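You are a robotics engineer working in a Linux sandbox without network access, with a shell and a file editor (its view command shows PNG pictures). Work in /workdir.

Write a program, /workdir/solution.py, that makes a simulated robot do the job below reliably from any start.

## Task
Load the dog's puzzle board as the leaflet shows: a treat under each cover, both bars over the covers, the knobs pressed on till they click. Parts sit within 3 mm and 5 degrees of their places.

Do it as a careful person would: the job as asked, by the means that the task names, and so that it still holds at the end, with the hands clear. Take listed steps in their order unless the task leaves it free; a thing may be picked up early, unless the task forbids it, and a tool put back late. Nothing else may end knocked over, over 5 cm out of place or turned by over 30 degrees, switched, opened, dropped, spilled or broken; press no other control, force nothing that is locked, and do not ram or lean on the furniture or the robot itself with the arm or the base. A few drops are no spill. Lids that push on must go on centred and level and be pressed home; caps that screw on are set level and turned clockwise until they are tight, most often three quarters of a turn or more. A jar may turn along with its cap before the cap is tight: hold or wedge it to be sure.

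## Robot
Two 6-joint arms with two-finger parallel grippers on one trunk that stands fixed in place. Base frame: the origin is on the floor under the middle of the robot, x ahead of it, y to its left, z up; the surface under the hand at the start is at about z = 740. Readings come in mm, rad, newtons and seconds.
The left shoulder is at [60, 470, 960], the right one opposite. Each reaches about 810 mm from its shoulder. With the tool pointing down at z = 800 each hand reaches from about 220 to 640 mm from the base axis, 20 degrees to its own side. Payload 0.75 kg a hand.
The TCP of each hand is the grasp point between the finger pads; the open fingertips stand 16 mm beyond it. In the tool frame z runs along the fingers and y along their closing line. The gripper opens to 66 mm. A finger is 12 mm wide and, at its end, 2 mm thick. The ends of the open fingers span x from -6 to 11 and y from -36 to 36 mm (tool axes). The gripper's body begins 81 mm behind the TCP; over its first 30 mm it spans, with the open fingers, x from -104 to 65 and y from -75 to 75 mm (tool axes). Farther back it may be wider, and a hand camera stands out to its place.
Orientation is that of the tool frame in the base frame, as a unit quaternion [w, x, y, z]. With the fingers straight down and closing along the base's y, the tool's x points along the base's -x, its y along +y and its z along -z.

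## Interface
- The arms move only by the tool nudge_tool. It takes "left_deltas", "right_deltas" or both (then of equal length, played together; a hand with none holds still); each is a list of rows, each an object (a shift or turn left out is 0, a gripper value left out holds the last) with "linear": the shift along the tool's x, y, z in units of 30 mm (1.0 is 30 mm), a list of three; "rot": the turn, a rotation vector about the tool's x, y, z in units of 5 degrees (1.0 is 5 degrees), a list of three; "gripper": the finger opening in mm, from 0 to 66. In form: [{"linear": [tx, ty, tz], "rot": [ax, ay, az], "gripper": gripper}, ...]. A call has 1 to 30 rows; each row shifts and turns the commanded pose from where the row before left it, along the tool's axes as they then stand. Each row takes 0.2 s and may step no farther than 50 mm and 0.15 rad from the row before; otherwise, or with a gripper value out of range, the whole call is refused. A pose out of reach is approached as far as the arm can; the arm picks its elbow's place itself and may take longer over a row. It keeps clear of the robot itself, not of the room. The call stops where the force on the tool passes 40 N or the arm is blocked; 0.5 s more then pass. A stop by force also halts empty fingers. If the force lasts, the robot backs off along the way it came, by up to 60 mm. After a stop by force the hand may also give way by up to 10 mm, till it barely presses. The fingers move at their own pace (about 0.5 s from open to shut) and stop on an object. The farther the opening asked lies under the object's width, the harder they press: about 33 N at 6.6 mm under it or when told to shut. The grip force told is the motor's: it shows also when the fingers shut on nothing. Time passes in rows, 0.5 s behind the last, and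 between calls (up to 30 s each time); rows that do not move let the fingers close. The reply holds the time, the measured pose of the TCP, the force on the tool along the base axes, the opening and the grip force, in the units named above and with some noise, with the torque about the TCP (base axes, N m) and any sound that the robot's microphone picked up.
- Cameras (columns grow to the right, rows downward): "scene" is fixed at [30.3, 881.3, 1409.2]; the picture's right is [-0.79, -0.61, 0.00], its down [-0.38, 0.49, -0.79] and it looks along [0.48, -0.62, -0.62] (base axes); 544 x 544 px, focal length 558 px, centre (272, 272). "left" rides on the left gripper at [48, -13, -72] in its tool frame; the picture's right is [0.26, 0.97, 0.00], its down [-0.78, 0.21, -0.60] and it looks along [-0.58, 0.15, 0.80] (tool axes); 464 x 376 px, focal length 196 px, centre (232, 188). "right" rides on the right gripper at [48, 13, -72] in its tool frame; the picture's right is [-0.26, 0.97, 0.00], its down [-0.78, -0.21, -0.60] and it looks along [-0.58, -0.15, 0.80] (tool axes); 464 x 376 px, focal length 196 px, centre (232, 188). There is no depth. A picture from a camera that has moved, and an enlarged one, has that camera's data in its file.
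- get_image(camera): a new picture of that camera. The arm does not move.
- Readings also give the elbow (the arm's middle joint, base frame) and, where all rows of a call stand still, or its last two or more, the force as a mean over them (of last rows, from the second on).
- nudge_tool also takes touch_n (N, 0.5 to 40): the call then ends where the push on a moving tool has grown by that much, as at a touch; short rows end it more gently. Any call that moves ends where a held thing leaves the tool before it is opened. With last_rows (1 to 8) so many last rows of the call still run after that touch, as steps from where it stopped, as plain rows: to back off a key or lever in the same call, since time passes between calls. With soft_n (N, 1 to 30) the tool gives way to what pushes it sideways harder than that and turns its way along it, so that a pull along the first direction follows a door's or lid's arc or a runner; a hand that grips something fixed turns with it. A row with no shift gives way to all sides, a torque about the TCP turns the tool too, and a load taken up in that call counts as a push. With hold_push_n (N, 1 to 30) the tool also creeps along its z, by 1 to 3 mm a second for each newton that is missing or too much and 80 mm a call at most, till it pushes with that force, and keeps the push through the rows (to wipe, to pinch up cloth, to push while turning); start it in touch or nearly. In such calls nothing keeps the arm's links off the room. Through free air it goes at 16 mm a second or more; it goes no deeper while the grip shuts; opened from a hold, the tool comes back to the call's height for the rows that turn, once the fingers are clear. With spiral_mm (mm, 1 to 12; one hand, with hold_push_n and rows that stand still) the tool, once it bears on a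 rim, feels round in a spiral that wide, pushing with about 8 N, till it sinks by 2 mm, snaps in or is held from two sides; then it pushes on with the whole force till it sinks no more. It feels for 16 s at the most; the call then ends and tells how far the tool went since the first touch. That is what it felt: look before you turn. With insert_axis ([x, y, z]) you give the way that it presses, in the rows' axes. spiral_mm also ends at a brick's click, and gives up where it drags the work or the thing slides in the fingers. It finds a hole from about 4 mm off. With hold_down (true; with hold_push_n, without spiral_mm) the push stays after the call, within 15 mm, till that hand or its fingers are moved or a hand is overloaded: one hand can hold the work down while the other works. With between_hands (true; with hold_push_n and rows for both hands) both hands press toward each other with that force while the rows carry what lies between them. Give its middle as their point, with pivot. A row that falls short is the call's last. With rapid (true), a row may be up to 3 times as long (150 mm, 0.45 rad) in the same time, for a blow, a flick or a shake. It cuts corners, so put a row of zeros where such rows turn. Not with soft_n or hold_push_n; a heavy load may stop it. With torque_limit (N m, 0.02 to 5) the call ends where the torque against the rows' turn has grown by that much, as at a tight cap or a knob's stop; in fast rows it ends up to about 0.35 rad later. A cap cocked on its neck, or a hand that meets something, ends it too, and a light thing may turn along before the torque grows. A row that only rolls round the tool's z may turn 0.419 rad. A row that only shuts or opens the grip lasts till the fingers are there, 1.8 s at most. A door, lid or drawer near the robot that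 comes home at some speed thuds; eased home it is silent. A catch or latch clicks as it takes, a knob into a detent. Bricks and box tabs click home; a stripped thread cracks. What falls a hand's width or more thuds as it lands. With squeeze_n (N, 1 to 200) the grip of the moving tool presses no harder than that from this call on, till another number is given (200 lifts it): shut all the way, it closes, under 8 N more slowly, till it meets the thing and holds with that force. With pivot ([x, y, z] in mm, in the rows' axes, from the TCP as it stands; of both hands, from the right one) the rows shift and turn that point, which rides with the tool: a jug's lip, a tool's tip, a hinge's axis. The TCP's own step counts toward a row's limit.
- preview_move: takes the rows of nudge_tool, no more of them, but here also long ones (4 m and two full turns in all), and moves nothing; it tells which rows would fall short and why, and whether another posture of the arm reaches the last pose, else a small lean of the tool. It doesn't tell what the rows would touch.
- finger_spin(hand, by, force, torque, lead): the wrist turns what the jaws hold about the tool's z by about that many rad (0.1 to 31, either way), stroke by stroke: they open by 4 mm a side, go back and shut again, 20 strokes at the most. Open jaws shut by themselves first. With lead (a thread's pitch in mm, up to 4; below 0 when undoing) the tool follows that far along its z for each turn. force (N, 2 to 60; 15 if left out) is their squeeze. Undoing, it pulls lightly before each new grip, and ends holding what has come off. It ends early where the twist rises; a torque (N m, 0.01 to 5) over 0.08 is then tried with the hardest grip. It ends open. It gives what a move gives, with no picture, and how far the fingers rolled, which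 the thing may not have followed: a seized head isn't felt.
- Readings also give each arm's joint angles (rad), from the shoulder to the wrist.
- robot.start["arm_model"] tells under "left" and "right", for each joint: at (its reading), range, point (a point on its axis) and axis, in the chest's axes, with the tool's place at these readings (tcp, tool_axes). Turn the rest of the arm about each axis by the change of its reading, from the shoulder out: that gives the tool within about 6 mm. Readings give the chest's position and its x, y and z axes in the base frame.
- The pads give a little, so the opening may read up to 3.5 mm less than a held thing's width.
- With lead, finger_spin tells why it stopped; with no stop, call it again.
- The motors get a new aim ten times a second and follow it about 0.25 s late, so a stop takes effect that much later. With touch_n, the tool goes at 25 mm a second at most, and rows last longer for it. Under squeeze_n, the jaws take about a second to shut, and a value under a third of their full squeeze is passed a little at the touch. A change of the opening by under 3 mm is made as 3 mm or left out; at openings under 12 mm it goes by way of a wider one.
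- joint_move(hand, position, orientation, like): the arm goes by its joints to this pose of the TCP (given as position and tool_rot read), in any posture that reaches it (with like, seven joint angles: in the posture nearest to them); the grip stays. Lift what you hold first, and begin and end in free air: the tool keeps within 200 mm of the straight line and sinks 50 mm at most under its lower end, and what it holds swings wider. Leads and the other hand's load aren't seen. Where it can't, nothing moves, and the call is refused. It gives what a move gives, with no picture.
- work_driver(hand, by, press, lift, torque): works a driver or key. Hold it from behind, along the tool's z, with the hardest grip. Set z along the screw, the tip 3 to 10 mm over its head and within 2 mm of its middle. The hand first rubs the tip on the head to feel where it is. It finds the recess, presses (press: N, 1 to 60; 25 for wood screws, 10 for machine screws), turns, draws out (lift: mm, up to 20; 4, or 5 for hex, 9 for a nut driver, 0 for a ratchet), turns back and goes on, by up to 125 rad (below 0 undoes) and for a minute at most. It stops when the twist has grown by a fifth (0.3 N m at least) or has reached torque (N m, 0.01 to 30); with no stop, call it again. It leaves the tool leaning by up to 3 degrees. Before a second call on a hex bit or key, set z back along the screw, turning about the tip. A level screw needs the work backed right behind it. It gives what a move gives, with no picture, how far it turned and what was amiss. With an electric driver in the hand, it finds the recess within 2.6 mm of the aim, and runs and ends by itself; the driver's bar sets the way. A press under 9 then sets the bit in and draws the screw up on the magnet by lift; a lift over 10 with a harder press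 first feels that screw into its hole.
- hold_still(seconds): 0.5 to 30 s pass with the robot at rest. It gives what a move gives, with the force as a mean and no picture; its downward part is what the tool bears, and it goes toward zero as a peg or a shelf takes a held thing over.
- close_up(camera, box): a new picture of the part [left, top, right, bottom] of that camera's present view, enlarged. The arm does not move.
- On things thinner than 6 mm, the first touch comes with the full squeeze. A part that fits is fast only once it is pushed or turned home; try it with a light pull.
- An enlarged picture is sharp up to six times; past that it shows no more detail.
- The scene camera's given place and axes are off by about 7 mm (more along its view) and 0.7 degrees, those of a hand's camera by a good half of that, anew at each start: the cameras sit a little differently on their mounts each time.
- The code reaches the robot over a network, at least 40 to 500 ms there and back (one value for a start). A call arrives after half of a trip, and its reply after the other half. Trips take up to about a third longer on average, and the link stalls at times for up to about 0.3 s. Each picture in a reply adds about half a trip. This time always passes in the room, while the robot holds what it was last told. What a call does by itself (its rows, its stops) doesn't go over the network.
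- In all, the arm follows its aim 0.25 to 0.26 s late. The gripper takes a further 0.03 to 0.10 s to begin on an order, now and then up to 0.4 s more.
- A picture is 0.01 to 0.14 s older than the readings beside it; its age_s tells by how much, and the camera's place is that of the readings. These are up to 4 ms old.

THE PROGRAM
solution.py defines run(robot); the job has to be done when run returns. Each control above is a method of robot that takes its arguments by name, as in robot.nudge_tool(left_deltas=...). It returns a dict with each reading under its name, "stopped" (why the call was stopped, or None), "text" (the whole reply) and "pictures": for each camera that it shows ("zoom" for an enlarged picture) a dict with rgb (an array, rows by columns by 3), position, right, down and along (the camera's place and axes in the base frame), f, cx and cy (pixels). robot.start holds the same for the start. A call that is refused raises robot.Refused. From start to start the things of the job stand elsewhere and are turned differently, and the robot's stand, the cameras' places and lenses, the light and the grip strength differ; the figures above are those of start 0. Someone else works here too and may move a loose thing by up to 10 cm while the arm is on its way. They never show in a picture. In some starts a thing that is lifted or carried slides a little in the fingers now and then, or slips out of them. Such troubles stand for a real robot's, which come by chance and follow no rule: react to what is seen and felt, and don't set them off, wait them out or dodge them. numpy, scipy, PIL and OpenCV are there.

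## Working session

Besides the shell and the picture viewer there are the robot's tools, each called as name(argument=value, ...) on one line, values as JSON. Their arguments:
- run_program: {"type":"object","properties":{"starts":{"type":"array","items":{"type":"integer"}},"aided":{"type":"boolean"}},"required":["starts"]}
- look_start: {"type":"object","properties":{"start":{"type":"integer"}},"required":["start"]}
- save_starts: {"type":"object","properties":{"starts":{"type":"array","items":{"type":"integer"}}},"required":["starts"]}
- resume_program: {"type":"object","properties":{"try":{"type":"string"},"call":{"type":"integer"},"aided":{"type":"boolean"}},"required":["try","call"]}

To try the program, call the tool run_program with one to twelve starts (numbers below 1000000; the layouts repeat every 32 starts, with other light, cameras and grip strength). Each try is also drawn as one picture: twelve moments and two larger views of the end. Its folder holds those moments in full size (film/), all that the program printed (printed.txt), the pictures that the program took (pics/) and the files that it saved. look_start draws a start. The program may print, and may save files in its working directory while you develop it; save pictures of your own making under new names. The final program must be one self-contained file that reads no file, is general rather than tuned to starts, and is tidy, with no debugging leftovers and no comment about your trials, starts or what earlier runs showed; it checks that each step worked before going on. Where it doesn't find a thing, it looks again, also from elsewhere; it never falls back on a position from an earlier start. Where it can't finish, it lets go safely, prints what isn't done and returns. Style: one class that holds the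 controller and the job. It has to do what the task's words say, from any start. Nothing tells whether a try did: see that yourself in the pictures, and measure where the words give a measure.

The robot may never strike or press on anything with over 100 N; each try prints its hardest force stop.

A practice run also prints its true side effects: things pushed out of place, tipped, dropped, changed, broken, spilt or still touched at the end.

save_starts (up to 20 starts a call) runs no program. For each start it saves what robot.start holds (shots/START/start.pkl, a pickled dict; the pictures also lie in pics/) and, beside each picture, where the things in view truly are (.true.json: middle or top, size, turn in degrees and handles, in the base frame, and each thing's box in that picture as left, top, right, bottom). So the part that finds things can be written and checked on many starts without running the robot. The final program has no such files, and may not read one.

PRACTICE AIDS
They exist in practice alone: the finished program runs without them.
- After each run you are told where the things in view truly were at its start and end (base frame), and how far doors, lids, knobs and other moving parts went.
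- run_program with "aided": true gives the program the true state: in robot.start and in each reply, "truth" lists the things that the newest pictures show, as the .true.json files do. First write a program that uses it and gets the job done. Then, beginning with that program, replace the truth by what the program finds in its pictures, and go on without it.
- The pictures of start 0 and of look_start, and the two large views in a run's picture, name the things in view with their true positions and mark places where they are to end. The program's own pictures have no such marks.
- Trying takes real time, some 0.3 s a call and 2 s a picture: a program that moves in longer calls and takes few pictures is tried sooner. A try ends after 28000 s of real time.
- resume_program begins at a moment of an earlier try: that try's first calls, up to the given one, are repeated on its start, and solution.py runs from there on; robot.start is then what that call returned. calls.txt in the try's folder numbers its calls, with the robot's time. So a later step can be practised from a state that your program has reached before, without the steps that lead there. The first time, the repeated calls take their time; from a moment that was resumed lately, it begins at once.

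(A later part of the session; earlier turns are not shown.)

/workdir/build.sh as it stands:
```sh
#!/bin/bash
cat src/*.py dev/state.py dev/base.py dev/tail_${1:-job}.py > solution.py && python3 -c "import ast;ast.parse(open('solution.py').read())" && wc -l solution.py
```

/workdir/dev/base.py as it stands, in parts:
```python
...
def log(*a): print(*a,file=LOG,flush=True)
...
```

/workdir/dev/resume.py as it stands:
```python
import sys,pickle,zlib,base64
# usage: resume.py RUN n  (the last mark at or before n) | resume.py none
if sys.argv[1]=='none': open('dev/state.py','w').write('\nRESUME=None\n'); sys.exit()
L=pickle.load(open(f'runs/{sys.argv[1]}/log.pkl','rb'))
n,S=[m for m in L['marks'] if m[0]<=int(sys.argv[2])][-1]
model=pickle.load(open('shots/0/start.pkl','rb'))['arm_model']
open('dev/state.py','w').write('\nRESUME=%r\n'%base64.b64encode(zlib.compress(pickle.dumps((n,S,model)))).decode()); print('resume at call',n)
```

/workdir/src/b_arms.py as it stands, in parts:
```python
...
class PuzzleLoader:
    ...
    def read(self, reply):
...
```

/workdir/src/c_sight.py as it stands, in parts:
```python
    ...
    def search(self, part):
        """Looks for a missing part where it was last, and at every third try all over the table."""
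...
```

```bash
cd /workdir && grep -E "SETBACK|DRAG|SLID|FOUND|FORGOT|SETDOWN|SEARCH|CENTRE|APPROACH|RESULT" runs/036_start4/log.txt | head -40; python3 dev/resume.py 028_start5 413; ./build.sh one; echo "NAME='round cover'" >> solution.py
```

```text
[707] SEARCH knob [ 357.5 -395.1  742.2] 0
   FOUND knob (array([ 354.8, -404.6,  755.5]), 13, 88)
[714] APPROACH knob right at [ 354.8 -404.6  755.5] 13 tilt 88 lean 90 gap 48 t 1415.0
[726] SETDOWN knob
[733] SEARCH knob [ 476.0 -276.3  752.7] 0
   FOUND knob (array([ 477.8, -280.6,  742.3]), 7, 0)
[740] APPROACH knob right at [ 477.8 -280.6  742.3] 7 tilt 0 lean 5 gap 52 t 1470.4
   RESULT knob [-0.4 -0.3  0.2 -1.4  2.9  5.3] 0.99
resume at call 413
1682 solution.py
```

resume_program(try="028_start5", call=413)

```text
start 5: the program ran to its end; ended at 1008 s after 65 calls; force stops 0; side effects: none; picture: runs/037_start5/film.png
truly, at the start (base frame, mm): puzzle board middle [451.0, -32.0, 775.0], turned -76.0 degrees; dog treat middle [596.0, -439.0, 752.0], turned -52.0 degrees; dog treat middle [621.0, -480.0, 752.0], turned -71.0 degrees; dog treat middle [637.0, -414.0, 752.0], turned -55.0 degrees; dog treat middle [662.0, -455.0, 752.0], turned -44.0 degrees; dog treat middle [678.0, -389.0, 752.0], turned -64.0 degrees; dog treat middle [703.0, -430.0, 752.0], turned -49.0 degrees; round cover middle [603.0, 229.0, 759.0], turned 104.0 degrees; square cover middle [479.0, 250.0, 759.0], turned 149.0 degrees; triangle cover middle [348.0, 211.0, 759.0], turned 164.0 degrees; hexagon cover middle [431.0, 401.0, 759.0], turned 142.0 degrees; oval cover middle [610.0, 396.0, 759.0], turned 175.0 degrees; pentagon cover middle [619.0, 487.0, 759.0], turned -84.0 degrees; lock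 bar middle [565.0, -235.0, 747.0], turned 0.0 degrees; lock bar middle [463.0, -294.0, 747.0], turned -179.0 degrees; lock knob middle [672.0, 176.0, 753.0], turned 10.0 degrees
truly, at the end (base frame, mm): puzzle board middle [316.0, -3.0, 775.0], turned -95.0 degrees; dog treat middle [359.0, -38.0, 757.0], turned -4.0 degrees; dog treat middle [352.0, -115.0, 757.0], turned -5.0 degrees; round cover middle [280.0, 106.0, 789.0], turned 145.0 degrees; square cover middle [273.0, 31.0, 789.0], turned 85.0 degrees; triangle cover middle [263.0, -51.0, 789.0], turned 145.0 degrees; hexagon cover middle [431.0, 401.0, 759.0], turned 142.0 degrees; oval cover middle [610.0, 396.0, 759.0], turned 175.0 degrees; pentagon cover middle [367.0, 35.0, 789.0], turned -167.0 degrees; lock bar middle [565.0, -235.0, 747.0], turned 0.0 degrees; lock bar middle [463.0, -294.0, 747.0], turned -179.0 degrees; lock knob middle [672.0, 176.0, 753.0], turned 10.0 degrees; lock knob middle [627.0, 46.0, 753.0], turned -47.0 degrees
Setback: the left arm fell short.
cpu 13 t 1007.9 fitted 10
```

```bash
cd /workdir; grep -E "SETBACK|DRAG|SLID|FOUND|FORGOT|SETDOWN|SEARCH|CENTRE|APPROACH|RESULT|glide" runs/037_start5/log.txt | head -60; python3 dev/resume.py none; ./build.sh job
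```

```text
[413] SEARCH round cover [428.8 118.1 836.9] 0
      [414] glide left to [429.4  94.1 921.1] miss [ 1.7  1.8 -1.0] q [-0.8  0.7  0.9 -0.0  1.6 -1.3]
      [417] glide left to [422.0 110.2 922.5] miss [-0.9 -0.5 -1.1] q [-0.8  0.7  1.0 -0.0  1.5 -0.2]
      [419] glide left to [438.4 125.5 922.4] miss [-0.1 -1.6  3.4] q [-0.7  0.7  1.0 -0.0  1.5  1.3]
   FOUND round cover (array([440.5,  88.1, 768.9]), -115, 131)
[420] APPROACH round cover left at [440.5  88.1 768.9] -115 tilt 131 lean 90 gap 32 t 888.7
      [421] glide left to [461.8 126.0 854.0] miss [ 0.2 -1.0 -2.4] q [-0.5  0.7  1.3 -0.8  1.2  0.5]
      [424] glide left to [461.1 125.3 808.8] miss [ 1.2 -1.0  1.0] q [-0.5  0.8  1.4 -0.8  1.1  0.6]
      [430] glide left to [450.9 105.8 833.7] miss [-0.9  0.8 -0.3] q [-0.5  0.7  1.4 -0.8  1.1  0.5]
[431] SETDOWN round cover
      [433] glide left to [407.6 281.5 790.0] miss [1.4 3.0 2.0] q [-0.6  1.1  1.0  0.2  1.9 -1.2]
      [439] glide left to [435.3 246.7 806.1] miss [ 0.5 -1.7 -0.1] q [-0.6  1.2  0.7  0.3  2.2 -1.2]
[439] SEARCH round cover [397.2 295.9 753.6] 0
      [440] glide left to [402.0 274.1 921.3] miss [-34.2  25.8  78.6] q [-0.6  1.1  0.7  0.3  2.2 -1.2]
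[441] SETBACK the left arm fell short
[441] SEARCH round cover [397.2 295.9 753.6] 1
      [442] glide left to [392.2 303.1 921.4] miss [-0.1  2.5 -0.8] q [-0.5  0.2  1.8 -0.0  1.2 -1.1]
      [445] glide left to [382.7 315.7 922.6] miss [ 0.5 -1.7  0.1] q [-0.5  0.1  1.9 -0.0  1.2 -0.1]
      [447] glide left to [389.9 332.7 922.6] miss [-1.9  0.4 -0.4] q [-0.4  0.1  1.9 -0.0  1.2  1.1]
   FOUND round cover (array([394.2, 295.2, 740.5]), 2, 0)
[448] APPROACH round cover left at [394.2 295.2 740.5] 2 tilt 0 lean 0 gap 36 t 947.5
      [449] glide left to [396.6 295.9 851.0] miss [ 0.8 -0.6  0.5] q [-0.5  0.3  1.9 -0.0  0.9 -0.7]
      [452] glide left to [396.4 296.0 807.0] miss [2.4 0.3 0.3] q [-0.5  0.4  2.0 -0.0  0.8 -0.7]
      [459] glide left to [397.0 295.9 828.1] miss [ 1.3  0.4 -0.6] q [-0.5  0.3  2.0 -0.0  0.8 -0.7]
      [461] glide left to [278.5 106.6 856.6] miss [-0.6 -0.0 -0.6] q [-1.0  0.4  1.7 -0.0  1.0  0.1]
      [463] glide left to [278.1 106.8 831.0] miss [-0.4 -1.1  0.1] q [-1.0  0.4  1.8 -0.0  0.9  0.1]
      [472] glide left to [278.7 106.5 863.1] miss [-0.3  0.3 -0.0] q [-1.0  0.4  1.7 -0.0  1.0  0.1]
      [473] glide left to [278.6  95.1 855.2] miss [-0.3 -0.0  0.6] q [-1.0  0.5  1.6 -0.0  1.1  0.8]
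      [476] glide left to [288.0 101.6 856.5] miss [-0.1 -1.2  0.5] q [-1.0  0.5  1.6 -0.0  1.1 -0.7]
   RESULT round cover [ 0.7  0.4  0.7  1.3 -1.5  0.0] 1.00
      [478] glide left to [ 341.0  541.7 1060.0] miss [ 0.3 -2.5 -1.7] q [ 0.3 -0.2  1.8 -0.0  1.5  0.1]
1680 solution.py
```

run_program(starts=[43,44,45,46,47,52])

```text
start 43: the program ran to its end; ended at 1207 s after 689 calls; force stops 0; side effects: none; picture: runs/038_start43/film.png
truly, at the start (base frame, mm): puzzle board middle [534.0, 5.0, 775.0], turned 171.0 degrees; dog treat middle [390.0, -353.0, 752.0], turned -83.0 degrees; dog treat middle [390.0, -401.0, 752.0], turned -102.0 degrees; dog treat middle [438.0, -353.0, 752.0], turned -86.0 degrees; dog treat middle [438.0, -401.0, 752.0], turned -75.0 degrees; dog treat middle [486.0, -353.0, 752.0], turned -95.0 degrees; dog treat middle [486.0, -401.0, 752.0], turned -80.0 degrees; round cover middle [582.0, 256.0, 759.0], turned -38.0 degrees; square cover middle [457.0, 469.0, 759.0], turned 119.0 degrees; triangle cover middle [708.0, 313.0, 759.0], turned -35.0 degrees; hexagon cover middle [276.0, 148.0, 759.0], turned 161.0 degrees; oval cover middle [397.0, 273.0, 759.0], turned 56.0 degrees; pentagon cover middle [750.0, 408.0, 759.0], turned 111.0 degrees; lock bar middle [569.0, -192.0, 747.0], turned -3.0 degrees; lock bar middle [543.0, -265.0, 747.0], turned -180.0 degrees; lock knob middle [504.0, 192.0, 753.0], turned -14.0 degrees
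truly, at the end (base frame, mm): puzzle board middle [354.0, 8.0, 775.0], turned -179.0 degrees; round cover middle [460.0, 56.0, 789.0], turned -49.0 degrees; square cover middle [384.0, 54.0, 789.0], turned 1.0 degrees; triangle cover middle [307.0, 47.0, 789.0], turned -179.0 degrees; hexagon cover middle [249.0, -39.0, 789.0], turned 121.0 degrees; oval cover middle [325.0, -38.0, 789.0], turned 0.0 degrees; pentagon cover middle [401.0, -39.0, 789.0], turned -179.0 degrees; lock bar middle [360.0, -37.0, 790.0], turned 1.0 degrees; lock bar middle [349.0, 54.0, 790.0], turned -179.0 degrees; lock knob middle [470.0, -36.0, 811.0], turned 15.0 degrees; lock knob middle [237.0, 52.0, 811.0], turned -36.0 degrees; treat tray middle [438.0, -377.0, 746.0], turned -90.0 degrees
Setback: the square cover is not where it was.
Setback: the bar does not sit right.
Setback: the bar did not go in.
The puzzle board is loaded.
cpu 134 t 1207.4 fitted 16

start 44: the program ran to its end; ended at 1350 s after 673 calls; force stops 0; side effects: none; picture: runs/038_start44/film.png
truly, at the start (base frame, mm): puzzle board middle [495.0, 70.0, 775.0], turned -100.0 degrees; dog treat middle [478.0, -299.0, 752.0], turned -112.0 degrees; dog treat middle [455.0, -341.0, 752.0], turned -131.0 degrees; dog treat middle [520.0, -322.0, 752.0], turned -115.0 degrees; dog treat middle [496.0, -364.0, 752.0], turned -104.0 degrees; dog treat middle [562.0, -346.0, 752.0], turned -124.0 degrees; dog treat middle [538.0, -388.0, 752.0], turned -109.0 degrees; round cover middle [795.0, 398.0, 759.0], turned 179.0 degrees; square cover middle [381.0, 508.0, 759.0], turned 62.0 degrees; triangle cover middle [449.0, 338.0, 759.0], turned 91.0 degrees; hexagon cover middle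 [534.0, 321.0, 759.0], turned -7.0 degrees; oval cover middle [579.0, 403.0, 759.0], turned -147.0 degrees; pentagon cover middle [494.0, 460.0, 759.0], turned -179.0 degrees; lock bar middle [565.0, -135.0, 747.0], turned 0.0 degrees; lock bar middle [522.0, -206.0, 747.0], turned 175.0 degrees; lock knob middle [655.0, 228.0, 753.0], turned -68.0 degrees
truly, at the end (base frame, mm): puzzle board middle [300.0, 12.0, 775.0], turned -92.0 degrees; round cover middle [259.0, 119.0, 789.0], turned -174.0 degrees; square cover middle [256.0, 43.0, 789.0], turned -92.0 degrees; triangle cover middle [251.0, -28.0, 789.0], turned 27.0 degrees; hexagon cover middle [344.0, -95.0, 789.0], turned -92.0 degrees; oval cover middle [346.0, -19.0, 789.0], turned 92.0 degrees; pentagon cover middle [345.0, 55.0, 789.0], turned 124.0 degrees; lock bar middle [346.0, 15.0, 790.0], turned 88.0 degrees; lock bar middle [256.0, 9.0, 790.0], turned -92.0 degrees; lock knob middle [251.0, -103.0, 811.0], turned -107.0 degrees; lock knob middle [350.0, 126.0, 811.0], turned 131.0 degrees; treat tray middle [508.0, -343.0, 746.0], turned -119.0 degrees
Setback: the square cover is not where it was.
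The puzzle board is loaded.
cpu 128 t 1350.3 fitted 16

start 45: the program ran to its end; ended at 1339 s after 672 calls; force stops 0; side effects: none; picture: runs/038_start45/film.png
truly, at the start (base frame, mm): puzzle board middle [489.0, 41.0, 775.0], turned -164.0 degrees; dog treat middle [398.0, -347.0, 752.0], turned -112.0 degrees; dog treat middle [375.0, -389.0, 752.0], turned -131.0 degrees; dog treat middle [440.0, -370.0, 752.0], turned -115.0 degrees; dog treat middle [417.0, -412.0, 752.0], turned -104.0 degrees; dog treat middle [482.0, -394.0, 752.0], turned -124.0 degrees; dog treat middle [459.0, -436.0, 752.0], turned -109.0 degrees; round cover middle [777.0, 332.0, 759.0], turned 47.0 degrees; square cover middle [711.0, 496.0, 759.0], turned 10.0 degrees; triangle cover middle [484.0, 364.0, 759.0], turned -19.0 degrees; hexagon cover middle [427.0, 254.0, 759.0], turned 35.0 degrees; oval cover middle [624.0, 342.0, 759.0], turned -63.0 degrees; pentagon cover middle [521.0, 510.0, 759.0], turned 1.0 degrees; lock bar middle [553.0, -185.0, 747.0], turned -8.0 degrees; lock bar middle [509.0, -252.0, 747.0], turned 179.0 degrees; lock knob middle [647.0, 243.0, 753.0], turned -113.0 degrees
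truly, at the end (base frame, mm): puzzle board middle [345.0, 11.0, 775.0], turned -179.0 degrees; round cover middle [451.0, 58.0, 789.0], turned 128.0 degrees; square cover middle [374.0, 57.0, 789.0], turned 0.0 degrees; triangle cover middle [304.0, 60.0, 789.0], turned -58.0 degrees; hexagon cover middle [240.0, -35.0, 789.0], turned -60.0 degrees; oval cover middle [316.0, -35.0, 789.0], turned -177.0 degrees; pentagon cover middle [394.0, -35.0, 789.0], turned -108.0 degrees; lock bar middle [351.0, -35.0, 790.0], turned 1.0 degrees; lock bar middle [339.0, 57.0, 790.0], turned -179.0 degrees; lock knob middle [461.0, -34.0, 811.0], turned -110.0 degrees; lock knob middle [228.0, 56.0, 811.0], turned -105.0 degrees; treat tray middle [429.0, -391.0, 746.0], turned -119.0 degrees
Setback: a part has slipped out of the right hand.
Setback: the knob does not sit right.
The puzzle board is loaded.
cpu 129 t 1338.5 fitted 16

start 46: the program ran to its end; ended at 1278 s after 662 calls; force stops 0; side effects: none; picture: runs/038_start46/film.png
truly, at the start (base frame, mm): puzzle board middle [489.0, 38.0, 775.0], turned 10.0 degrees; dog treat middle [497.0, -241.0, 752.0], turned -83.0 degrees; dog treat middle [497.0, -289.0, 752.0], turned -102.0 degrees; dog treat middle [545.0, -241.0, 752.0], turned -86.0 degrees; dog treat middle [545.0, -289.0, 752.0], turned -75.0 degrees; dog treat middle [593.0, -241.0, 752.0], turned -95.0 degrees; dog treat middle [593.0, -289.0, 752.0], turned -80.0 degrees; round cover middle [476.0, 449.0, 759.0], turned -12.0 degrees; square cover middle [759.0, 468.0, 759.0], turned 129.0 degrees; triangle cover middle [301.0, 325.0, 759.0], turned 24.0 degrees; hexagon cover middle [573.0, 384.0, 759.0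], turned 75.0 degrees; oval cover middle [662.0, 350.0, 759.0], turned -22.0 degrees; pentagon cover middle [415.0, 564.0, 759.0], turned 55.0 degrees; lock bar middle [625.0, -155.0, 747.0], turned 5.0 degrees; lock bar middle [512.0, -407.0, 747.0], turned 2.0 degrees; lock knob middle [553.0, 486.0, 753.0], turned 30.0 degrees
truly, at the end (base frame, mm): puzzle board middle [359.0, -12.0, 775.0], turned 4.0 degrees; round cover middle [257.0, -66.0, 789.0], turned -40.0 degrees; square cover middle [333.0, -61.0, 789.0], turned 95.0 degrees; triangle cover middle [413.0, -58.0, 789.0], turned -118.0 degrees; hexagon cover middle [461.0, 40.0, 789.0], turned 62.0 degrees; oval cover middle [386.0, 35.0, 789.0], turned 4.0 degrees; pentagon cover middle [310.0, 32.0, 789.0], turned 4.0 degrees; lock bar middle [350.0, 32.0, 790.0], turned -176.0 degrees; lock bar middle [367.0, -58.0, 790.0], turned 3.0 degrees; lock knob middle [240.0, 26.0, 811.0], turned -44.0 degrees; lock knob middle [478.0, -50.0, 811.0], turned 166.0 degrees
The puzzle board is loaded.
cpu 121 t 1277.6 fitted 16

start 47: the program ran to its end; ended at 1397 s after 626 calls; force stops 0; side effects: none; picture: runs/038_start47/film.png
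truly, at the start (base frame, mm): puzzle board middle [461.0, -1.0, 775.0], turned -170.0 degrees; dog treat middle [525.0, -415.0, 752.0], turned -78.0 degrees; dog treat middle [529.0, -463.0, 752.0], turned -97.0 degrees; dog treat middle [573.0, -410.0, 752.0], turned -81.0 degrees; dog treat middle [577.0, -458.0, 752.0], turned -70.0 degrees; dog treat middle [620.0, -406.0, 752.0], turned -90.0 degrees; dog treat middle [625.0, -453.0, 752.0], turned -75.0 degrees; round cover middle [372.0, 166.0, 759.0], turned 97.0 degrees; square cover middle [549.0, 437.0, 759.0], turned 112.0 degrees; triangle cover middle [493.0, 223.0, 759.0], turned -179.0 degrees; hexagon cover middle [766.0, 311.0, 759.0], turned -81.0 degrees; oval cover middle [588.0, 352.0, 759.0], turned -77.0 degrees; pentagon cover middle [486.0, 359.0, 759.0], turned -3.0 degrees; lock bar middle [377.0, -219.0, 747.0], turned 12.0 degrees; lock bar middle [576.0, -310.0, 747.0], turned 177.0 degrees; lock knob middle [661.0, 292.0, 753.0], turned 141.0 degrees
truly, at the end (base frame, mm): puzzle board middle [364.0, -16.0, 775.0], turned 178.0 degrees; round cover middle [472.0, 25.0, 789.0], turned 162.0 degrees; square cover middle [396.0, 28.0, 789.0], turned 88.0 degrees; triangle cover middle [320.0, 25.0, 789.0], turned 177.0 degrees; hexagon cover middle [257.0, -56.0, 789.0], turned 118.0 degrees; oval cover middle [332.0, -60.0, 789.0], turned 178.0 degrees; pentagon cover middle [412.0, -65.0, 789.0], turned -110.0 degrees; lock bar middle [368.0, -60.0, 790.0], turned -3.0 degrees; lock bar middle [361.0, 30.0, 790.0], turned 177.0 degrees; lock knob middle [478.0, -67.0, 811.0], turned -131.0 degrees; lock knob middle [250.0, 35.0, 811.0], turned -1.0 degrees; treat tray middle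 [575.0, -434.0, 746.0], turned -85.0 degrees
Setback: the knob does not sit right.
The puzzle board is loaded.
cpu 118 t 1396.6 fitted 16

start 52: the program ran to its end; ended at 1457 s after 694 calls; force stops 0; side effects: none; picture: runs/038_start52/film.png
truly, at the start (base frame, mm): puzzle board middle [478.0, 33.0, 775.0], turned -176.0 degrees; dog treat middle [536.0, -299.0, 752.0], turned -83.0 degrees; dog treat middle [536.0, -347.0, 752.0], turned -102.0 degrees; dog treat middle [584.0, -299.0, 752.0], turned -86.0 degrees; dog treat middle [584.0, -347.0, 752.0], turned -75.0 degrees; dog treat middle [632.0, -299.0, 752.0], turned -95.0 degrees; dog treat middle [632.0, -347.0, 752.0], turned -80.0 degrees; round cover middle [581.0, 604.0, 759.0], turned 141.0 degrees; square cover middle [409.0, 571.0, 759.0], turned 106.0 degrees; triangle cover middle [731.0, 371.0, 759.0], turned 171.0 degrees; hexagon cover middle [611.0, 281.0, 759.0], turned 128.0 degrees; oval cover middle [353.0, 310.0, 759.0], turned -78.0 degrees; pentagon cover middle [388.0, 422.0, 759.0], turned -4.0 degrees; lock bar middle [553.0, -123.0, 747.0], turned -4.0 degrees; lock bar middle [546.0, -203.0, 747.0], turned -170.0 degrees; lock knob middle [519.0, 468.0, 753.0], turned -19.0 degrees
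truly, at the end (base frame, mm): puzzle board middle [349.0, 14.0, 775.0], turned -179.0 degrees; round cover middle [455.0, 62.0, 789.0], turned 90.0 degrees; square cover middle [378.0, 61.0, 789.0], turned 1.0 degrees; triangle cover middle [304.0, 53.0, 789.0], turned -179.0 degrees; hexagon cover middle [244.0, -33.0, 789.0], turned 61.0 degrees; oval cover middle [321.0, -32.0, 789.0], turned -179.0 degrees; pentagon cover middle [395.0, -28.0, 789.0], turned 37.0 degrees; lock bar middle [356.0, -31.0, 790.0], turned 0.0 degrees; lock bar middle [343.0, 59.0, 790.0], turned -180.0 degrees; lock knob middle [233.0, 59.0, 811.0], turned -89.0 degrees; lock knob middle [466.0, -30.0, 811.0], turned -57.0 degrees
Setback: a part has slipped out of the right hand.
Setback: the knob does not sit right.
The puzzle board is loaded.
cpu 137 t 1456.8 fitted 16
```

```bash
cd /workdir; for s in 43 44 45 46 47 52; do echo "== $s"; grep -E "SETBACK|DRAG|SLID|FOUND|FORGOT|SETDOWN|SEARCH|CENTRE|TEXT" runs/038_start$s/log.txt | cut -c1-230; done
```

```text
== 43
DRAG board [539.4  -2.6 741.7] 170 374 (array([105.2,  44.7]), array([161.9,  72.9]), array([384.6, -43.0]), 171)
DRAG board [392.9 -47.8 741.9] 170 122 (array([-30.4, -46.5]), array([ 88.8, -61.2]), array([339.4,   8.3]), -177)
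DRAG board [358.7   3.0 742.1] -180 52 None
[276] SETBACK the square cover is not where it was
[276] SEARCH square cover [469.2 463.1 744.1] 0
   FOUND square cover (array([457.9, 398.5, 742.7]), 26, 0)
   [311] TEXT stopped in row 12 (left hand): it sank and bears again, or is held from two sides | the left tool went since the first touch: [-1.3, 0.1, -7.9]
   [398] TEXT stopped in row 12 (left hand): it sank and bears again, or is held from two sides | the left tool went since the first touch: [0.0, -0.7, -8.0]
[448] SETDOWN pentagon cover
[455] SEARCH pentagon cover [481.5 347.6 742.2] 0
   FOUND pentagon cover (array([482.9, 347.0, 742.9]), -18, 0)
   [520] TEXT stopped in row 12 (right hand): it sank and bears again, or is held from two sides | the right tool went since the first touch: [-0.2, -0.3, -13.3]
[565] SETBACK the bar does not sit right
   [589] TEXT stopped in row 12 (left hand): it sank and bears again, or is held from two sides | the left tool went since the first touch: [-2.6, 2.1, -12.0]
[591] SETBACK the bar did not go in
   [604] TEXT stopped in row 12 (left hand): it sank and bears again, or is held from two sides | the left tool went since the first touch: [-0.5, 0.7, -12.3]
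   [634] TEXT stopped in row 12 (left hand): it sank and bears again, or is held from two sides | the left tool went since the first touch: [-2.4, 1.5, -7.5]
   [651] TEXT  | heard: snap
   [679] TEXT stopped in row 12 (left hand): it sank and bears again, or is held from two sides | the left tool went since the first touch: [0.3, -0.6, -2.2] | heard: snap
== 44
DRAG board [500.3  71.5 741.1] -100 314 (array([-28.7, -43.9]), array([  36.5, -205.5]), array([319.1,  84.0]), -84)
DRAG board [324.0  88.5 741.8] -85 104 (array([-44.0,  47.5]), array([101.7, -37.3]), array([294.9,   7.1]), -92)
DRAG board [306.7  12.4 742.1] -92 49 None
[206] CENTRE [-30.0 -46.0] [-2.0 -0.5  0.1 -0.0 -0.0 -4.7]
   [308] TEXT stopped in row 12 (left hand): it sank and bears again, or is held from two sides | the left tool went since the first touch: [-1.0, 2.1, -8.2]
[322] SETBACK the square cover is not where it was
[322] SEARCH square cover [386.4 509.0 741.3] 0
   FOUND square cover (array([389.2, 601.2, 741.2]), -34, 0)
   [410] TEXT stopped in row 12 (left hand): it sank and bears again, or is held from two sides | the left tool went since the first touch: [0.4, 0.1, -7.3]
   [440] TEXT stopped in row 12 (left hand): it sank and bears again, or is held from two sides | the left tool went since the first touch: [0.1, -0.4, -7.8]
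[463] SETDOWN round cover
[471] SEARCH round cover [492.3 440.7 740.3] 0
   FOUND round cover (array([491.1, 441.9, 741.7]), 0, 0)
   [596] TEXT stopped in row 12 (left hand): it sank and bears again, or is held from two sides | the left tool went since the first touch: [-0.3, 2.1, -8.3]
   [613] TEXT  | heard: snap
   [645] TEXT  | the left tool went since the first touch: [-3.1, 1.2, -0.9]
   [664] TEXT  | heard: snap
== 45
DRAG board [495.4  35.5 740.8] -164 268 (array([104.4,  44.8]), array([181.1, -51.8]), array([343.4,   4.7]), 178)
DRAG board [350.8   6.2 740.7] -180 48 None
[136] CENTRE [30.0 46.0] [-1.1 -1.2 -0.2 -0.0  0.0 -4.5]
   [227] gauge SLID treat 0.66 [-0.2 -0.1 -0.0  0.1 -0.1 -0.8] 0.00 [-0.0 -0.0  0.0  0.0  0.0  0.0]
   [350] TEXT stopped in row 12 (left hand): it sank and bears again, or is held from two sides | the left tool went since the first touch: [-1.3, 0.6, -10.5]
   [383] TEXT stopped in row 12 (left hand): it sank and bears again, or is held from two sides | the left tool went since the first touch: [-0.3, 1.2, -6.8]
   [413] TEXT stopped in row 12 (left hand): it sank and bears again, or is held from two sides | the left tool went since the first touch: [-1.2, 0.8, -7.2]
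[435] SETDOWN round cover
[443] SEARCH round cover [476.2 450.8 739.6] 0
   FOUND round cover (array([476.8, 450.3, 740.8]), -6, 0)
   [472] TEXT  | the left tool went since the first touch: [2.4, -0.8, -3.8]
   [522] TEXT stopped in row 8 (right hand): the held thing left the tool | 
[523] SETBACK a part has slipped out of the right hand
[523] SEARCH bar [ 509.5 -259.0  791.7] 0
   FOUND bar (array([ 510.1, -258.6,  740.2]), 171, 0)
   [582] TEXT  | the left tool went since the first touch: [-2.5, 2.7, -0.5]
   [601] TEXT  | heard: snap
   [631] TEXT stopped in row 12 (left hand): it sank and bears again, or is held from two sides | the left tool went since the first touch: [1.2, 0.2, -5.6]
[640] SETBACK the knob does not sit right
   [662] TEXT stopped in row 12 (right hand): it sank and bears again, or is held from two sides | the right tool went since the first touch: [-0.2, -0.5, -4.5] | heard: snap
== 46
DRAG board [486.9  42.3 741.3] 11 253 (array([-104.5,  -44.6]), array([-167.7,  -10.6]), array([350.5, -11.0]), 3)
DRAG board [359.7 -12.3 741.2] 5 59 None
[109] CENTRE [-106.0  -46.0] [-0.6  1.9  0.1 -0.0  0.0 -0.4]
[187] CENTRE [ 46.0 -46.0] [ 1.0 -0.2  0.2  0.0  0.0 -4.5]
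   [375] TEXT stopped in row 12 (left hand): it sank and bears again, or is held from two sides | the left tool went since the first touch: [-0.9, 0.3, -7.7]
   [433] TEXT stopped in row 12 (left hand): it sank and bears again, or is held from two sides | the left tool went since the first touch: [-0.6, -0.5, -8.2]
   [466] TEXT stopped in row 12 (left hand): it sank and bears again, or is held from two sides | the left tool went since the first touch: [-0.2, 0.9, -9.0]
[518] SETDOWN bar
[524] SEARCH bar [ 479.5 -370.8  740.3] 0
   FOUND bar (array([ 478.6, -371.2,  740.4]), 155, 1)
   [587] TEXT  | the left tool went since the first touch: [-2.2, 2.8, -0.4]
   [606] TEXT  | heard: snap
   [635] TEXT  | the left tool went since the first touch: [1.2, 4.5, -0.6]
   [654] TEXT  | heard: snap
== 47
DRAG board [460.1   1.5 741.4] -170 187 (array([28.8, 45.0]), array([135.7, -24.0]), array([352.5,  -6.0]), 174)
DRAG board [363.1 -13.5 741.5] 178 57 None
[107] CENTRE [106.0  46.0] [ 1.8 -1.2  0.1  0.0  0.0 -2.3]
   [289] TEXT stopped in row 12 (left hand): it sank and bears again, or is held from two sides | the left tool went since the first touch: [0.0, -0.2, -8.1]
[424] SETDOWN hexagon cover
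[434] SEARCH hexagon cover [480.6 342.6 741.0] 0
   FOUND hexagon cover (array([479.6, 342.6, 741.2]), -15, 0)
   [554] TEXT stopped in row 12 (left hand): it sank and bears again, or is held from two sides | the left tool went since the first touch: [0.3, -0.2, -1.9] | heard: snap
   [584] TEXT stopped in row 12 (left hand): it sank and bears again, or is held from two sides | the left tool went since the first touch: [3.4, -4.1, -7.7]
[593] SETBACK the knob does not sit right
   [616] TEXT stopped in row 12 (right hand): it sank and bears again, or is held from two sides | the right tool went since the first touch: [-1.1, -1.3, -8.5] | heard: snap
== 52
DRAG board [479.9  37.1 741.9] -175 236 (array([104.7,  44.4]), array([97.7, -8.6]), array([405.8,  24.2]), 178)
DRAG board [417.2  23.6 742.0] 180 122 (array([-105.9,  -46.1]), array([86.7,  1.4]), array([353.0,  12.0]), -174)
DRAG board [378.3  27.4 742.0] -173 73 (array([-46.3,  45.7]), array([56.1,  7.0]), array([343.7,  21.8]), -179)
DRAG board [352.0  16.3 741.9] -179 50 None
[272] SETDOWN treat
[281] SEARCH treat [304.9 143.6 733.7] 0
   FOUND treat (array([304.2, 146.3, 743.5]), 59, 0)
   [369] TEXT  | the left tool went since the first touch: [0.3, -0.1, -9.1]
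   [500] TEXT stopped in row 11 (right hand): the held thing left the tool | 
[501] SETBACK a part has slipped out of the right hand
[501] SEARCH bar [401.7 -36.8 850.2] 0
   FOUND bar (array([448.4, -55.8, 783.0]), 9, 1)
   [524] gauge SLID bar 0.47 [ 0.0  0.4  0.6  0.2 -0.1 -0.1] 0.86 [-2.5  0.9  4.5  0.1 -1.6  0.4]
   [533] TEXT stopped in row 12 (right hand): it sank and bears again, or is held from two sides | the right tool went since the first touch: [0.7, -1.1, -14.0]
   [602] TEXT stopped in row 12 (left hand): it sank and bears again, or is held from two sides | the left tool went since the first touch: [-0.1, -0.8, -2.9] | heard: snap
   [633] TEXT stopped in row 12 (left hand): it sank and bears again, or is held from two sides | the left tool went since the first touch: [3.7, -4.9, -6.1]
[642] SETBACK the knob does not sit right
   [655] gauge SLID knob 0.62 [-0.9  1.0  0.5 -0.2 -0.2  0.4] 0.96 [-3.4  0.1  6.4 -0.2 11.2  0.4]
   [668] TEXT stopped in row 12 (right hand): it sank and bears again, or is held from two sides | the right tool went since the first touch: [-1.1, -1.3, -3.1]
   [686] TEXT  | heard: snap
```

View /workdir/runs/038_start45/film.png

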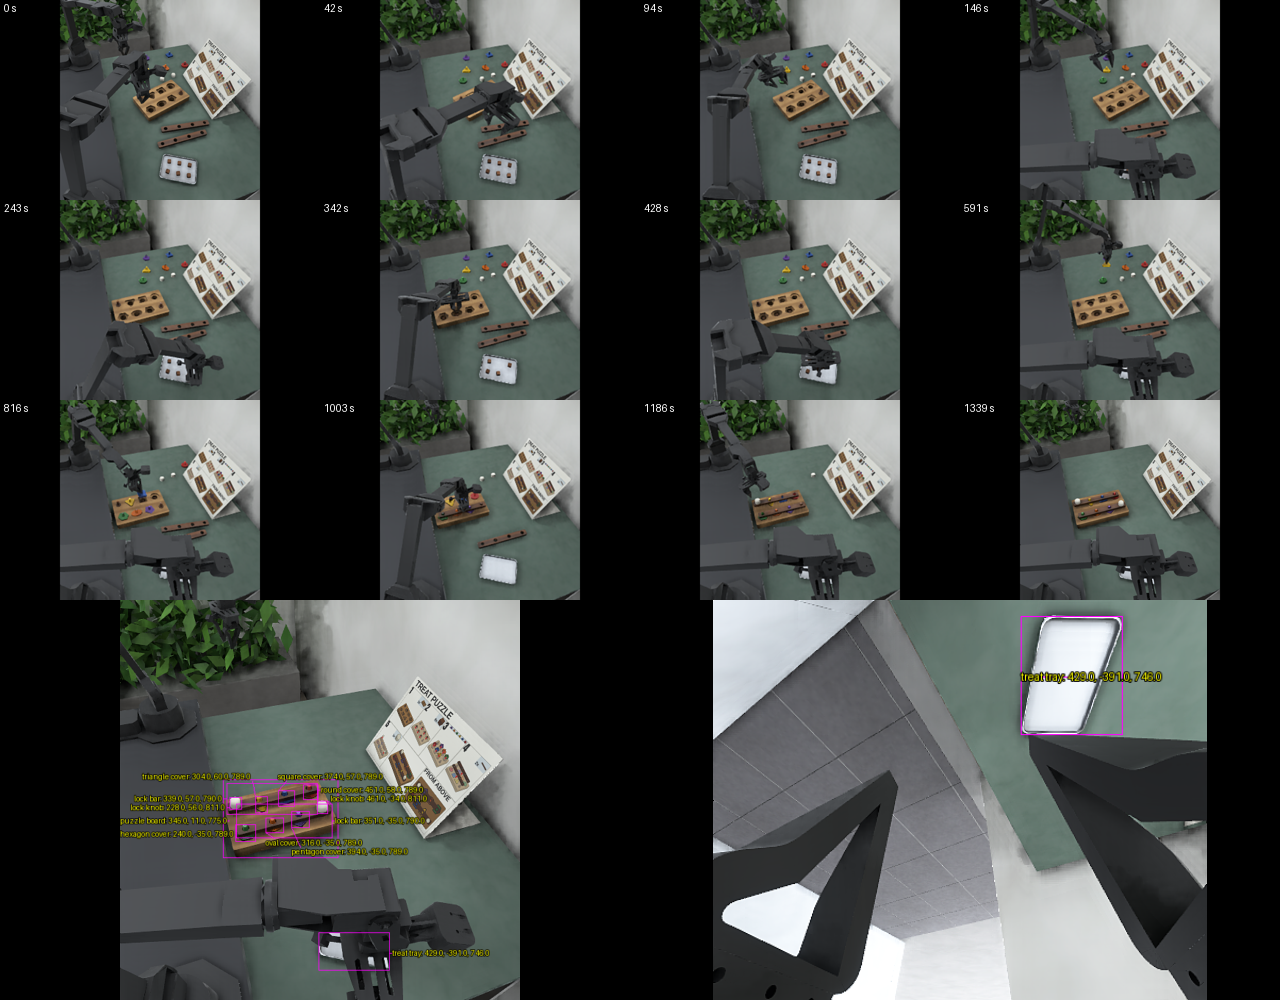

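```bash
cd /workdir && cat > tmp/k1.py <<'E'
import glob,re
for f in sorted(glob.glob('runs/03[0-9]_start*/log.txt'))+sorted(glob.glob('runs/02[5-9]_start*/log.txt')):
    L=open(f).read().split('\n')
    for i,l in enumerate(L):
        if 'FIT knob' in l:
            seg=[]
            for m in L[i+1:]:
                if 'APPROACH' in m or 'FIT ' in m: break
                seg.append(m)
            g=[m for m in seg if 'glide' in m]
            to=re.search(r'to (\[[^\]]*\])',g[0]).group(1) if g else ''
            q=re.search(r'q (\[[^\]]*\])',g[1]).group(1) if len(g)>1 else ''
            push=[re.search(r'PUSH (.*)',m).group(1).replace('moved ','').replace('clicked ','') for m in seg if 'PUSH' in m]
            res=[m.strip()[12:] for m in seg if 'RESULT' in m]
            sb=[m for m in seg if 'SETBACK' in m]
            print(f.split('/')[1],l.split('FIT knob ')[1].split(' [')[0],l.split('lean')[1],to,push[:3],res[:1],'SB' if sb else '')
E
python3 tmp/k1.py | cut -c1-230
```

```text
030_start32 left  1 [247.5  62.6 876.0] ['18 [ 0.1  0.6 -1.4] True'] ['[-0.8  0.5  1.4  1.6  5.0  0.1] 0.80'] 
030_start32 left  20 [486.0   9.4 877.8] ['18 [ -1.2   3.6 -11.5] False', '30 [-1.6  1.6 -2.8] True'] ['[-2.0  1.0  0.5  1.2  4.3  1.4] 0.94'] 
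030_start38 left  2 [249.3  47.1 876.8] ['18 [-3.0  3.5 -0.4] False', '30 [-0.5  1.0 -3.0] True'] ['[-1.6 -0.6  2.7 -3.4  6.6 -4.7] 0.87'] 
030_start38 left  25 [485.5 -11.1 876.1] ['18 [ 3.3 -4.7 -6.8] False'] ['[ 3.7 -1.4  4.6  1.4 13.0 -4.3] 0.80'] SB
030_start38 right  20 [486.4 -14.1 875.0] ['18 [-2.8  0.9 -2.1] False', '30 [-1.1 -1.9 -3.3] True'] ['[-1.3 -1.0  0.7 -2.0  2.7 -0.4] 0.99'] 
030_start40 left  1 [352.4 138.7 875.3] ['18 [-1.2  0.3 -3.3] True'] ['[-0.8 -0.0  0.3  1.2  1.4 -2.7] 1.00'] 
030_start40 left  31 [252.4 -85.3 876.7] ['18 [-2.2 -2.6 -6.3] False'] ['[-1.3  0.3  5.8 -0.2 25.2 -0.3] 0.99'] SB
030_start40 right  11 [252.3 -84.7 874.5] ['18 [-0.5 -0.6 -2.0] True'] ['[ 0.4 -0.0  0.2 -1.2 -2.3 -0.3] 0.97'] 
030_start66 left  1 [251.9  45.9 873.6] ['18 [-0.7  2.9 -0.2] False', '30 [-0.1  0.6 -4.4] True'] ['[-0.5  0.2  1.0 -0.3  2.6 -0.8] 0.98'] 
030_start66 left  25 [480.8 -40.1 875.7] ['18 [-0.7  0.2 -6.0] False', '30 [ 0.2 -0.5 -0.7] True'] ['[-0.5  1.1 -0.2  1.7  0.5  0.4] 1.00'] 
031_start35 left  20 [314.4 -55.4 875.9] ['18 [ 6.5 -0.6 -2.2] False', '30 [-0.2 -0.5 -2.6] True'] ['[ 0.1 -0.5  0.7 -3.6 -1.4 -0.6] 0.92'] 
031_start35 left  30 [422.4 175.2 872.5] ['18 [-2.4  1.6 -0.2] False', '30 [-0.3  0.7 -2.9] True'] ['[-0.5 -0.3  1.1 -0.5  2.7  1.8] 0.98'] 
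031_start37 left  25 [ 264.0 -111.2  875.7] ['18 [-0.2  1.1 -1.9] True'] ['[-0.2 -0.6  0.5 -3.3  1.3  1.2] 0.93'] 
031_start37 left  35 [372.1 106.6 877.3] ['18 [-0.6  0.9 -8.1] False', '30 [-0.8  1.4 -2.5] True'] ['[ 0.1  1.2  2.3  3.6 -2.1 -1.6] 0.88'] 
031_start39 left  1 [232.3  32.9 875.6] ['18 [ -0.1   2.0 -12.7] True'] ['[-0.2 -1.0  0.6 -3.8  0.5  0.5] 0.85'] 
031_start39 left  26 [463.6 -47.3 876.5] ['18 [-1.2  4.1 -0.7] False', '30 [-0.7 -0.4 -0.3] True'] ['[-1.1 -1.2  0.0 -2.4  2.1  4.1] 1.00'] 
031_start41 left  1 [258.9  41.1 875.3] ['18 [ 0.3  0.5 -1.5] True'] ['[-0.4 -0.1 -0.4 -0.0  2.1 -2.6] 0.95'] 
031_start41 left  30 [489.3 -39.7 876.2] ['18 [ 1.0 -2.6 -5.1] False', '30 [-1.2  3.5 -1.3] True'] ['[ 0.2 -0.3  3.7  5.2  8.5  0.8] 1.00'] 
031_start42 left  1 [236.4  44.5 876.8] ['18 [-1.2  2.3 -0.6] False', '30 [-1.2  2.6 -6.2] True'] ['[ 0.1 -2.1  2.1 -8.5  2.0 -5.5] 0.78'] 
031_start42 left  26 [466.6 -37.2 874.4] ['18 [-0.5  3.8 -1.5] True'] ['[-1.9 -0.3 -0.4 -0.6  2.5 -1.9] 0.95'] 
032_start16 left  1 [241.3  39.9 873.7] ['18 [-1.3  2.1  0.5] False', '30 [-0.6  1.9 -4.5] True'] ['[-0.5 -0.2  0.9 -0.7  3.8  1.8] 0.88'] 
032_start16 left  36 [461.9 -59.0 873.4] ['18 [-0.2 -0.3 -9.0] False', '30 [-2.4 -2.6 -2.7] True'] ['[-1.3 -0.9  1.3 -3.3  3.7  0.4] 0.90'] 
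032_start17 left  1 [250.0  62.6 873.4] ['18 [-0.4  0.4 -1.7] True'] ['[-0.6 -0.5 -0.1 -1.1  3.1 -1.2] 0.93'] 
032_start17 left  26 [473.1 -41.9 876.1] ['18 [ 2.6  1.4 -0.4] False', '30 [-0.1 -1.0  0.5] True'] ['[-0.6  1.2 -0.3  1.9  0.7  1.2] 1.00'] 
032_start18 left  9 [348.1 119.5 874.4] ['18 [-3.2  0.2  0.6] False', '30 [-0.8  3.0 -2.3] True'] ['[-1.2  0.2  2.8  2.8  4.2  0.5] 0.88'] 
032_start18 left  15 [ 244.4 -110.1  876.7] ['18 [  0.6   2.0 -12.0] True'] ['[ 0.5  0.6  0.4  2.6 -1.9 -1.6] 0.97'] 
032_start19 left  1 [236.2  42.2 875.0] ['18 [-1.4  3.5 -0.1] False', '30 [ 0.1  0.4 -2.4] True'] ['[-0.6 -1.7  2.1 -7.4  4.4 -4.3] 0.74'] 
032_start19 left  25 [463.6 -43.2 876.2] ['18 [-0.3  3.4 -2.4] False', '30 [-1.5 -1.4 -1.6] True'] ['[-2.3 -0.1  0.9 -0.4  3.3 -3.5] 0.99'] 
032_start20 left  1 [236.7  62.1 874.5] ['18 [-1.6  2.7  0.1] False', '30 [-0.4  1.8 -5.4] True'] ['[-0.1 -1.5  1.7 -4.9  1.7 -4.6] 0.88'] 
032_start20 left  20 [466.9 -22.1 876.2] ['18 [ 1.6 -1.8 -6.4] False'] ['[-0.8 -0.2  4.3 -3.1 14.7 -1.6] 0.96'] SB
032_start20 right  14 [468.3 -24.4 876.4] ['18 [ 2.2  3.3 -7.1] False', '30 [-0.0 -0.3 -0.9] True'] ['[-1.0 -0.7  0.5 -2.1  1.7 -3.9] 1.00'] 
032_start21 left  30 [472.7 -53.6 876.5] ['18 [-2.0  2.3 -2.9] True'] ['[-1.0  0.6 -1.1  0.4  1.4  1.7] 0.97'] 
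032_start21 left  1 [243.6  35.5 875.5] ['18 [-2.0  2.7  0.6] False', '30 [-0.3  0.6 -2.1] True'] ['[-0.9 -0.7  1.5 -2.9  3.9 -0.4] 0.88'] 
033_start5 left  25 [ 258.5 -109.4  875.2] ['18 [ 3.7 -4.0 -7.6] False'] ['[ 3.0 -1.9 10.0  7.9  9.9  2.5] 0.76'] SB
033_start5 right  1 [ 261.1 -110.1  874.9] ['18 [-1.5 -1.9 -4.9] False', '30 [-0.1 -1.4 -3.5] True'] ['[-1.0  0.1  1.5 -0.9  3.0  1.0] 0.91'] 
033_start5 left  36 [364.4 110.3 874.2] ['18 [ 4.8 -0.7 -1.1] False', '30 [-0.3  1.3 -4.2] True'] ['[-0.6  1.2  2.0  2.9  0.4  0.3] 1.00'] 
036_start4 right  4 [ 250.3 -103.0  876.0] ['18 [-1.1 -3.3 -0.9] True'] ['[-0.4 -0.3  0.2 -1.4  2.9  5.3] 0.99'] 
038_start43 left  1 [244.2  46.7 873.7] ['18 [-2.6  1.3 -7.6] False', '30 [-0.9  2.8 -6.8] True'] ['[-0.3  0.8  1.8  4.9  3.1 -2.0] 0.72'] 
038_start43 left  25 [473.1 -38.8 877.9] ['18 [ 1.3 -1.7 -3.5] True'] ['[-0.2  1.9  0.4  0.8 -1.6 -0.9] 0.94'] 
038_start44 left  20 [ 256.2 -101.1  876.0] ['18 [-0.1  2.1 -7.1] False', '30 [ 1.4 -0.1 -1.4] True'] ['[ 0.2 -1.0  1.2 -3.9  0.2 -2.0] 0.87'] 
038_start44 left  25 [352.1 127.0 874.7] ['18 [-2.6  1.2 -0.9] False', '30 [-1.3  2.2 -3.9] True'] ['[-1.1  0.3  2.1  2.2  2.0  0.2] 0.91'] 
038_start45 left  4 [237.7  50.3 876.1] ['18 [-2.7  3.2 -0.6] False', '30 [-0.3  0.3 -2.3] True'] ['[-1.0  0.6  1.6  2.2  4.7  3.1] 0.81'] 
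038_start45 left  26 [464.5 -38.5 875.3] ['18 [ 1.3  0.1 -5.4] False'] ['[ 0.6 -0.5  4.1  4.4 11.2 -2.4] 0.96'] SB
038_start45 right  15 [466.0 -38.3 876.4] ['18 [-0.9 -0.7 -4.6] True'] ['[-1.0 -0.1 -0.1 -0.6  2.2  2.6] 1.00'] 
038_start46 left  1 [240.3  21.2 874.5] ['18 [-2.1  2.6 -0.2] False', '30 [-0.3  1.0 -4.7] True'] ['[-1.0 -0.6  1.3 -1.7  3.7  1.3] 0.87'] 
038_start46 left  31 [474.8 -45.7 876.7] ['18 [ 1.5  3.6 -0.3] False', '30 [ 0.8 -0.8  2.9] True'] ['[-0.9  0.2 -0.2  0.5  2.8  0.3] 1.00'] 
038_start47 left  4 [249.5  34.0 876.3] ['18 [ 0.2 -0.3 -1.9] True'] ['[-0.7 -1.4  1.1 -5.1  3.9  0.5] 0.90'] 
038_start47 left  30 [474.8 -63.1 876.3] ['18 [ 3.7 -3.7 -7.4] False'] ['[ 2.9 -3.7  7.4 20.8 19.7  2.6] 0.95'] SB
038_start47 right  10 [478.6 -64.0 877.1] ['18 [-1.3 -1.1 -8.3] True'] ['[-0.7  1.1 -0.1  2.0  2.1 -2.8] 1.00'] 
038_start52 left  1 [235.5  57.5 875.9] ['18 [ 0.2  0.1 -2.4] True'] ['[-1.0  0.5  1.9  1.5  5.1 -1.7] 0.77'] 
038_start52 left  25 [467.4 -23.4 876.6] ['18 [ 4.0 -4.6 -5.9] False'] ['[ 3.9  1.7  4.4 -6.1 11.9 -0.8] 0.84'] SB
038_start52 right  26 [462.4 -31.6 880.3] ['18 [-0.9 -1.0 -3.4] False', '30 [-1.6 -1.6 -0.4] True'] ['[-2.6 -0.4  1.3  1.0  6.2  1.0] 0.86'] 
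028_start0 left  0 [233.3  71.6 875.4] ['18 [-1.3  1.5 -0.1] False', '30 [-0.6  1.3 -3.4] True'] ['[-0.9 -0.2  1.2 -0.2  4.7 -3.3] 0.88'] 
028_start0 left  14 [540.7 158.9 873.5] [] [] SB
028_start0 left  14 [472.4   9.9 876.2] ['18 [-1.6  1.9 -2.4] False', '30 [-0.8  1.5 -3.6] True'] ['[-0.9  0.5  0.7  0.3  2.5  0.2] 0.98'] 
028_start3 left  20 [341.4 -64.8 875.3] ['30 [-0.3 -1.0 -1.2] True'] ['[-1.0 -0.7  1.4 -2.8  2.6  1.1] 0.94'] SB
028_start3 left  29 [346.4 180.2 876.2] ['18 [ 0.1 -0.2 -3.5] True'] ['[-0.1  1.3  1.1  4.9 -1.0  2.5] 0.90'] 
028_start4 left  1 [349.1 123.5 873.5] ['18 [-0.8  0.1 -1.1] True'] ['[-0.7 -0.1  0.1  0.3  2.1 -2.5] 1.00'] 
028_start4 left  30 [ 250.7 -100.7  873.3] [] [] SB
029_start1 left  10 [257.6  88.4 875.5] ['18 [-1.5  1.7 -2.0] False', '30 [ 0.0  0.5 -3.5] True'] ['[-0.7  0.4  2.6  1.6  5.6  3.3] 0.85'] 
029_start1 left  25 [469.2 -31.3 876.6] ['18 [ 0.8 -0.5  1.5] False', '30 [ 2.4 -0.2  3.4] True'] ['[-2.2 -0.3  0.5 -0.6  2.7  3.5] 0.99'] 
```

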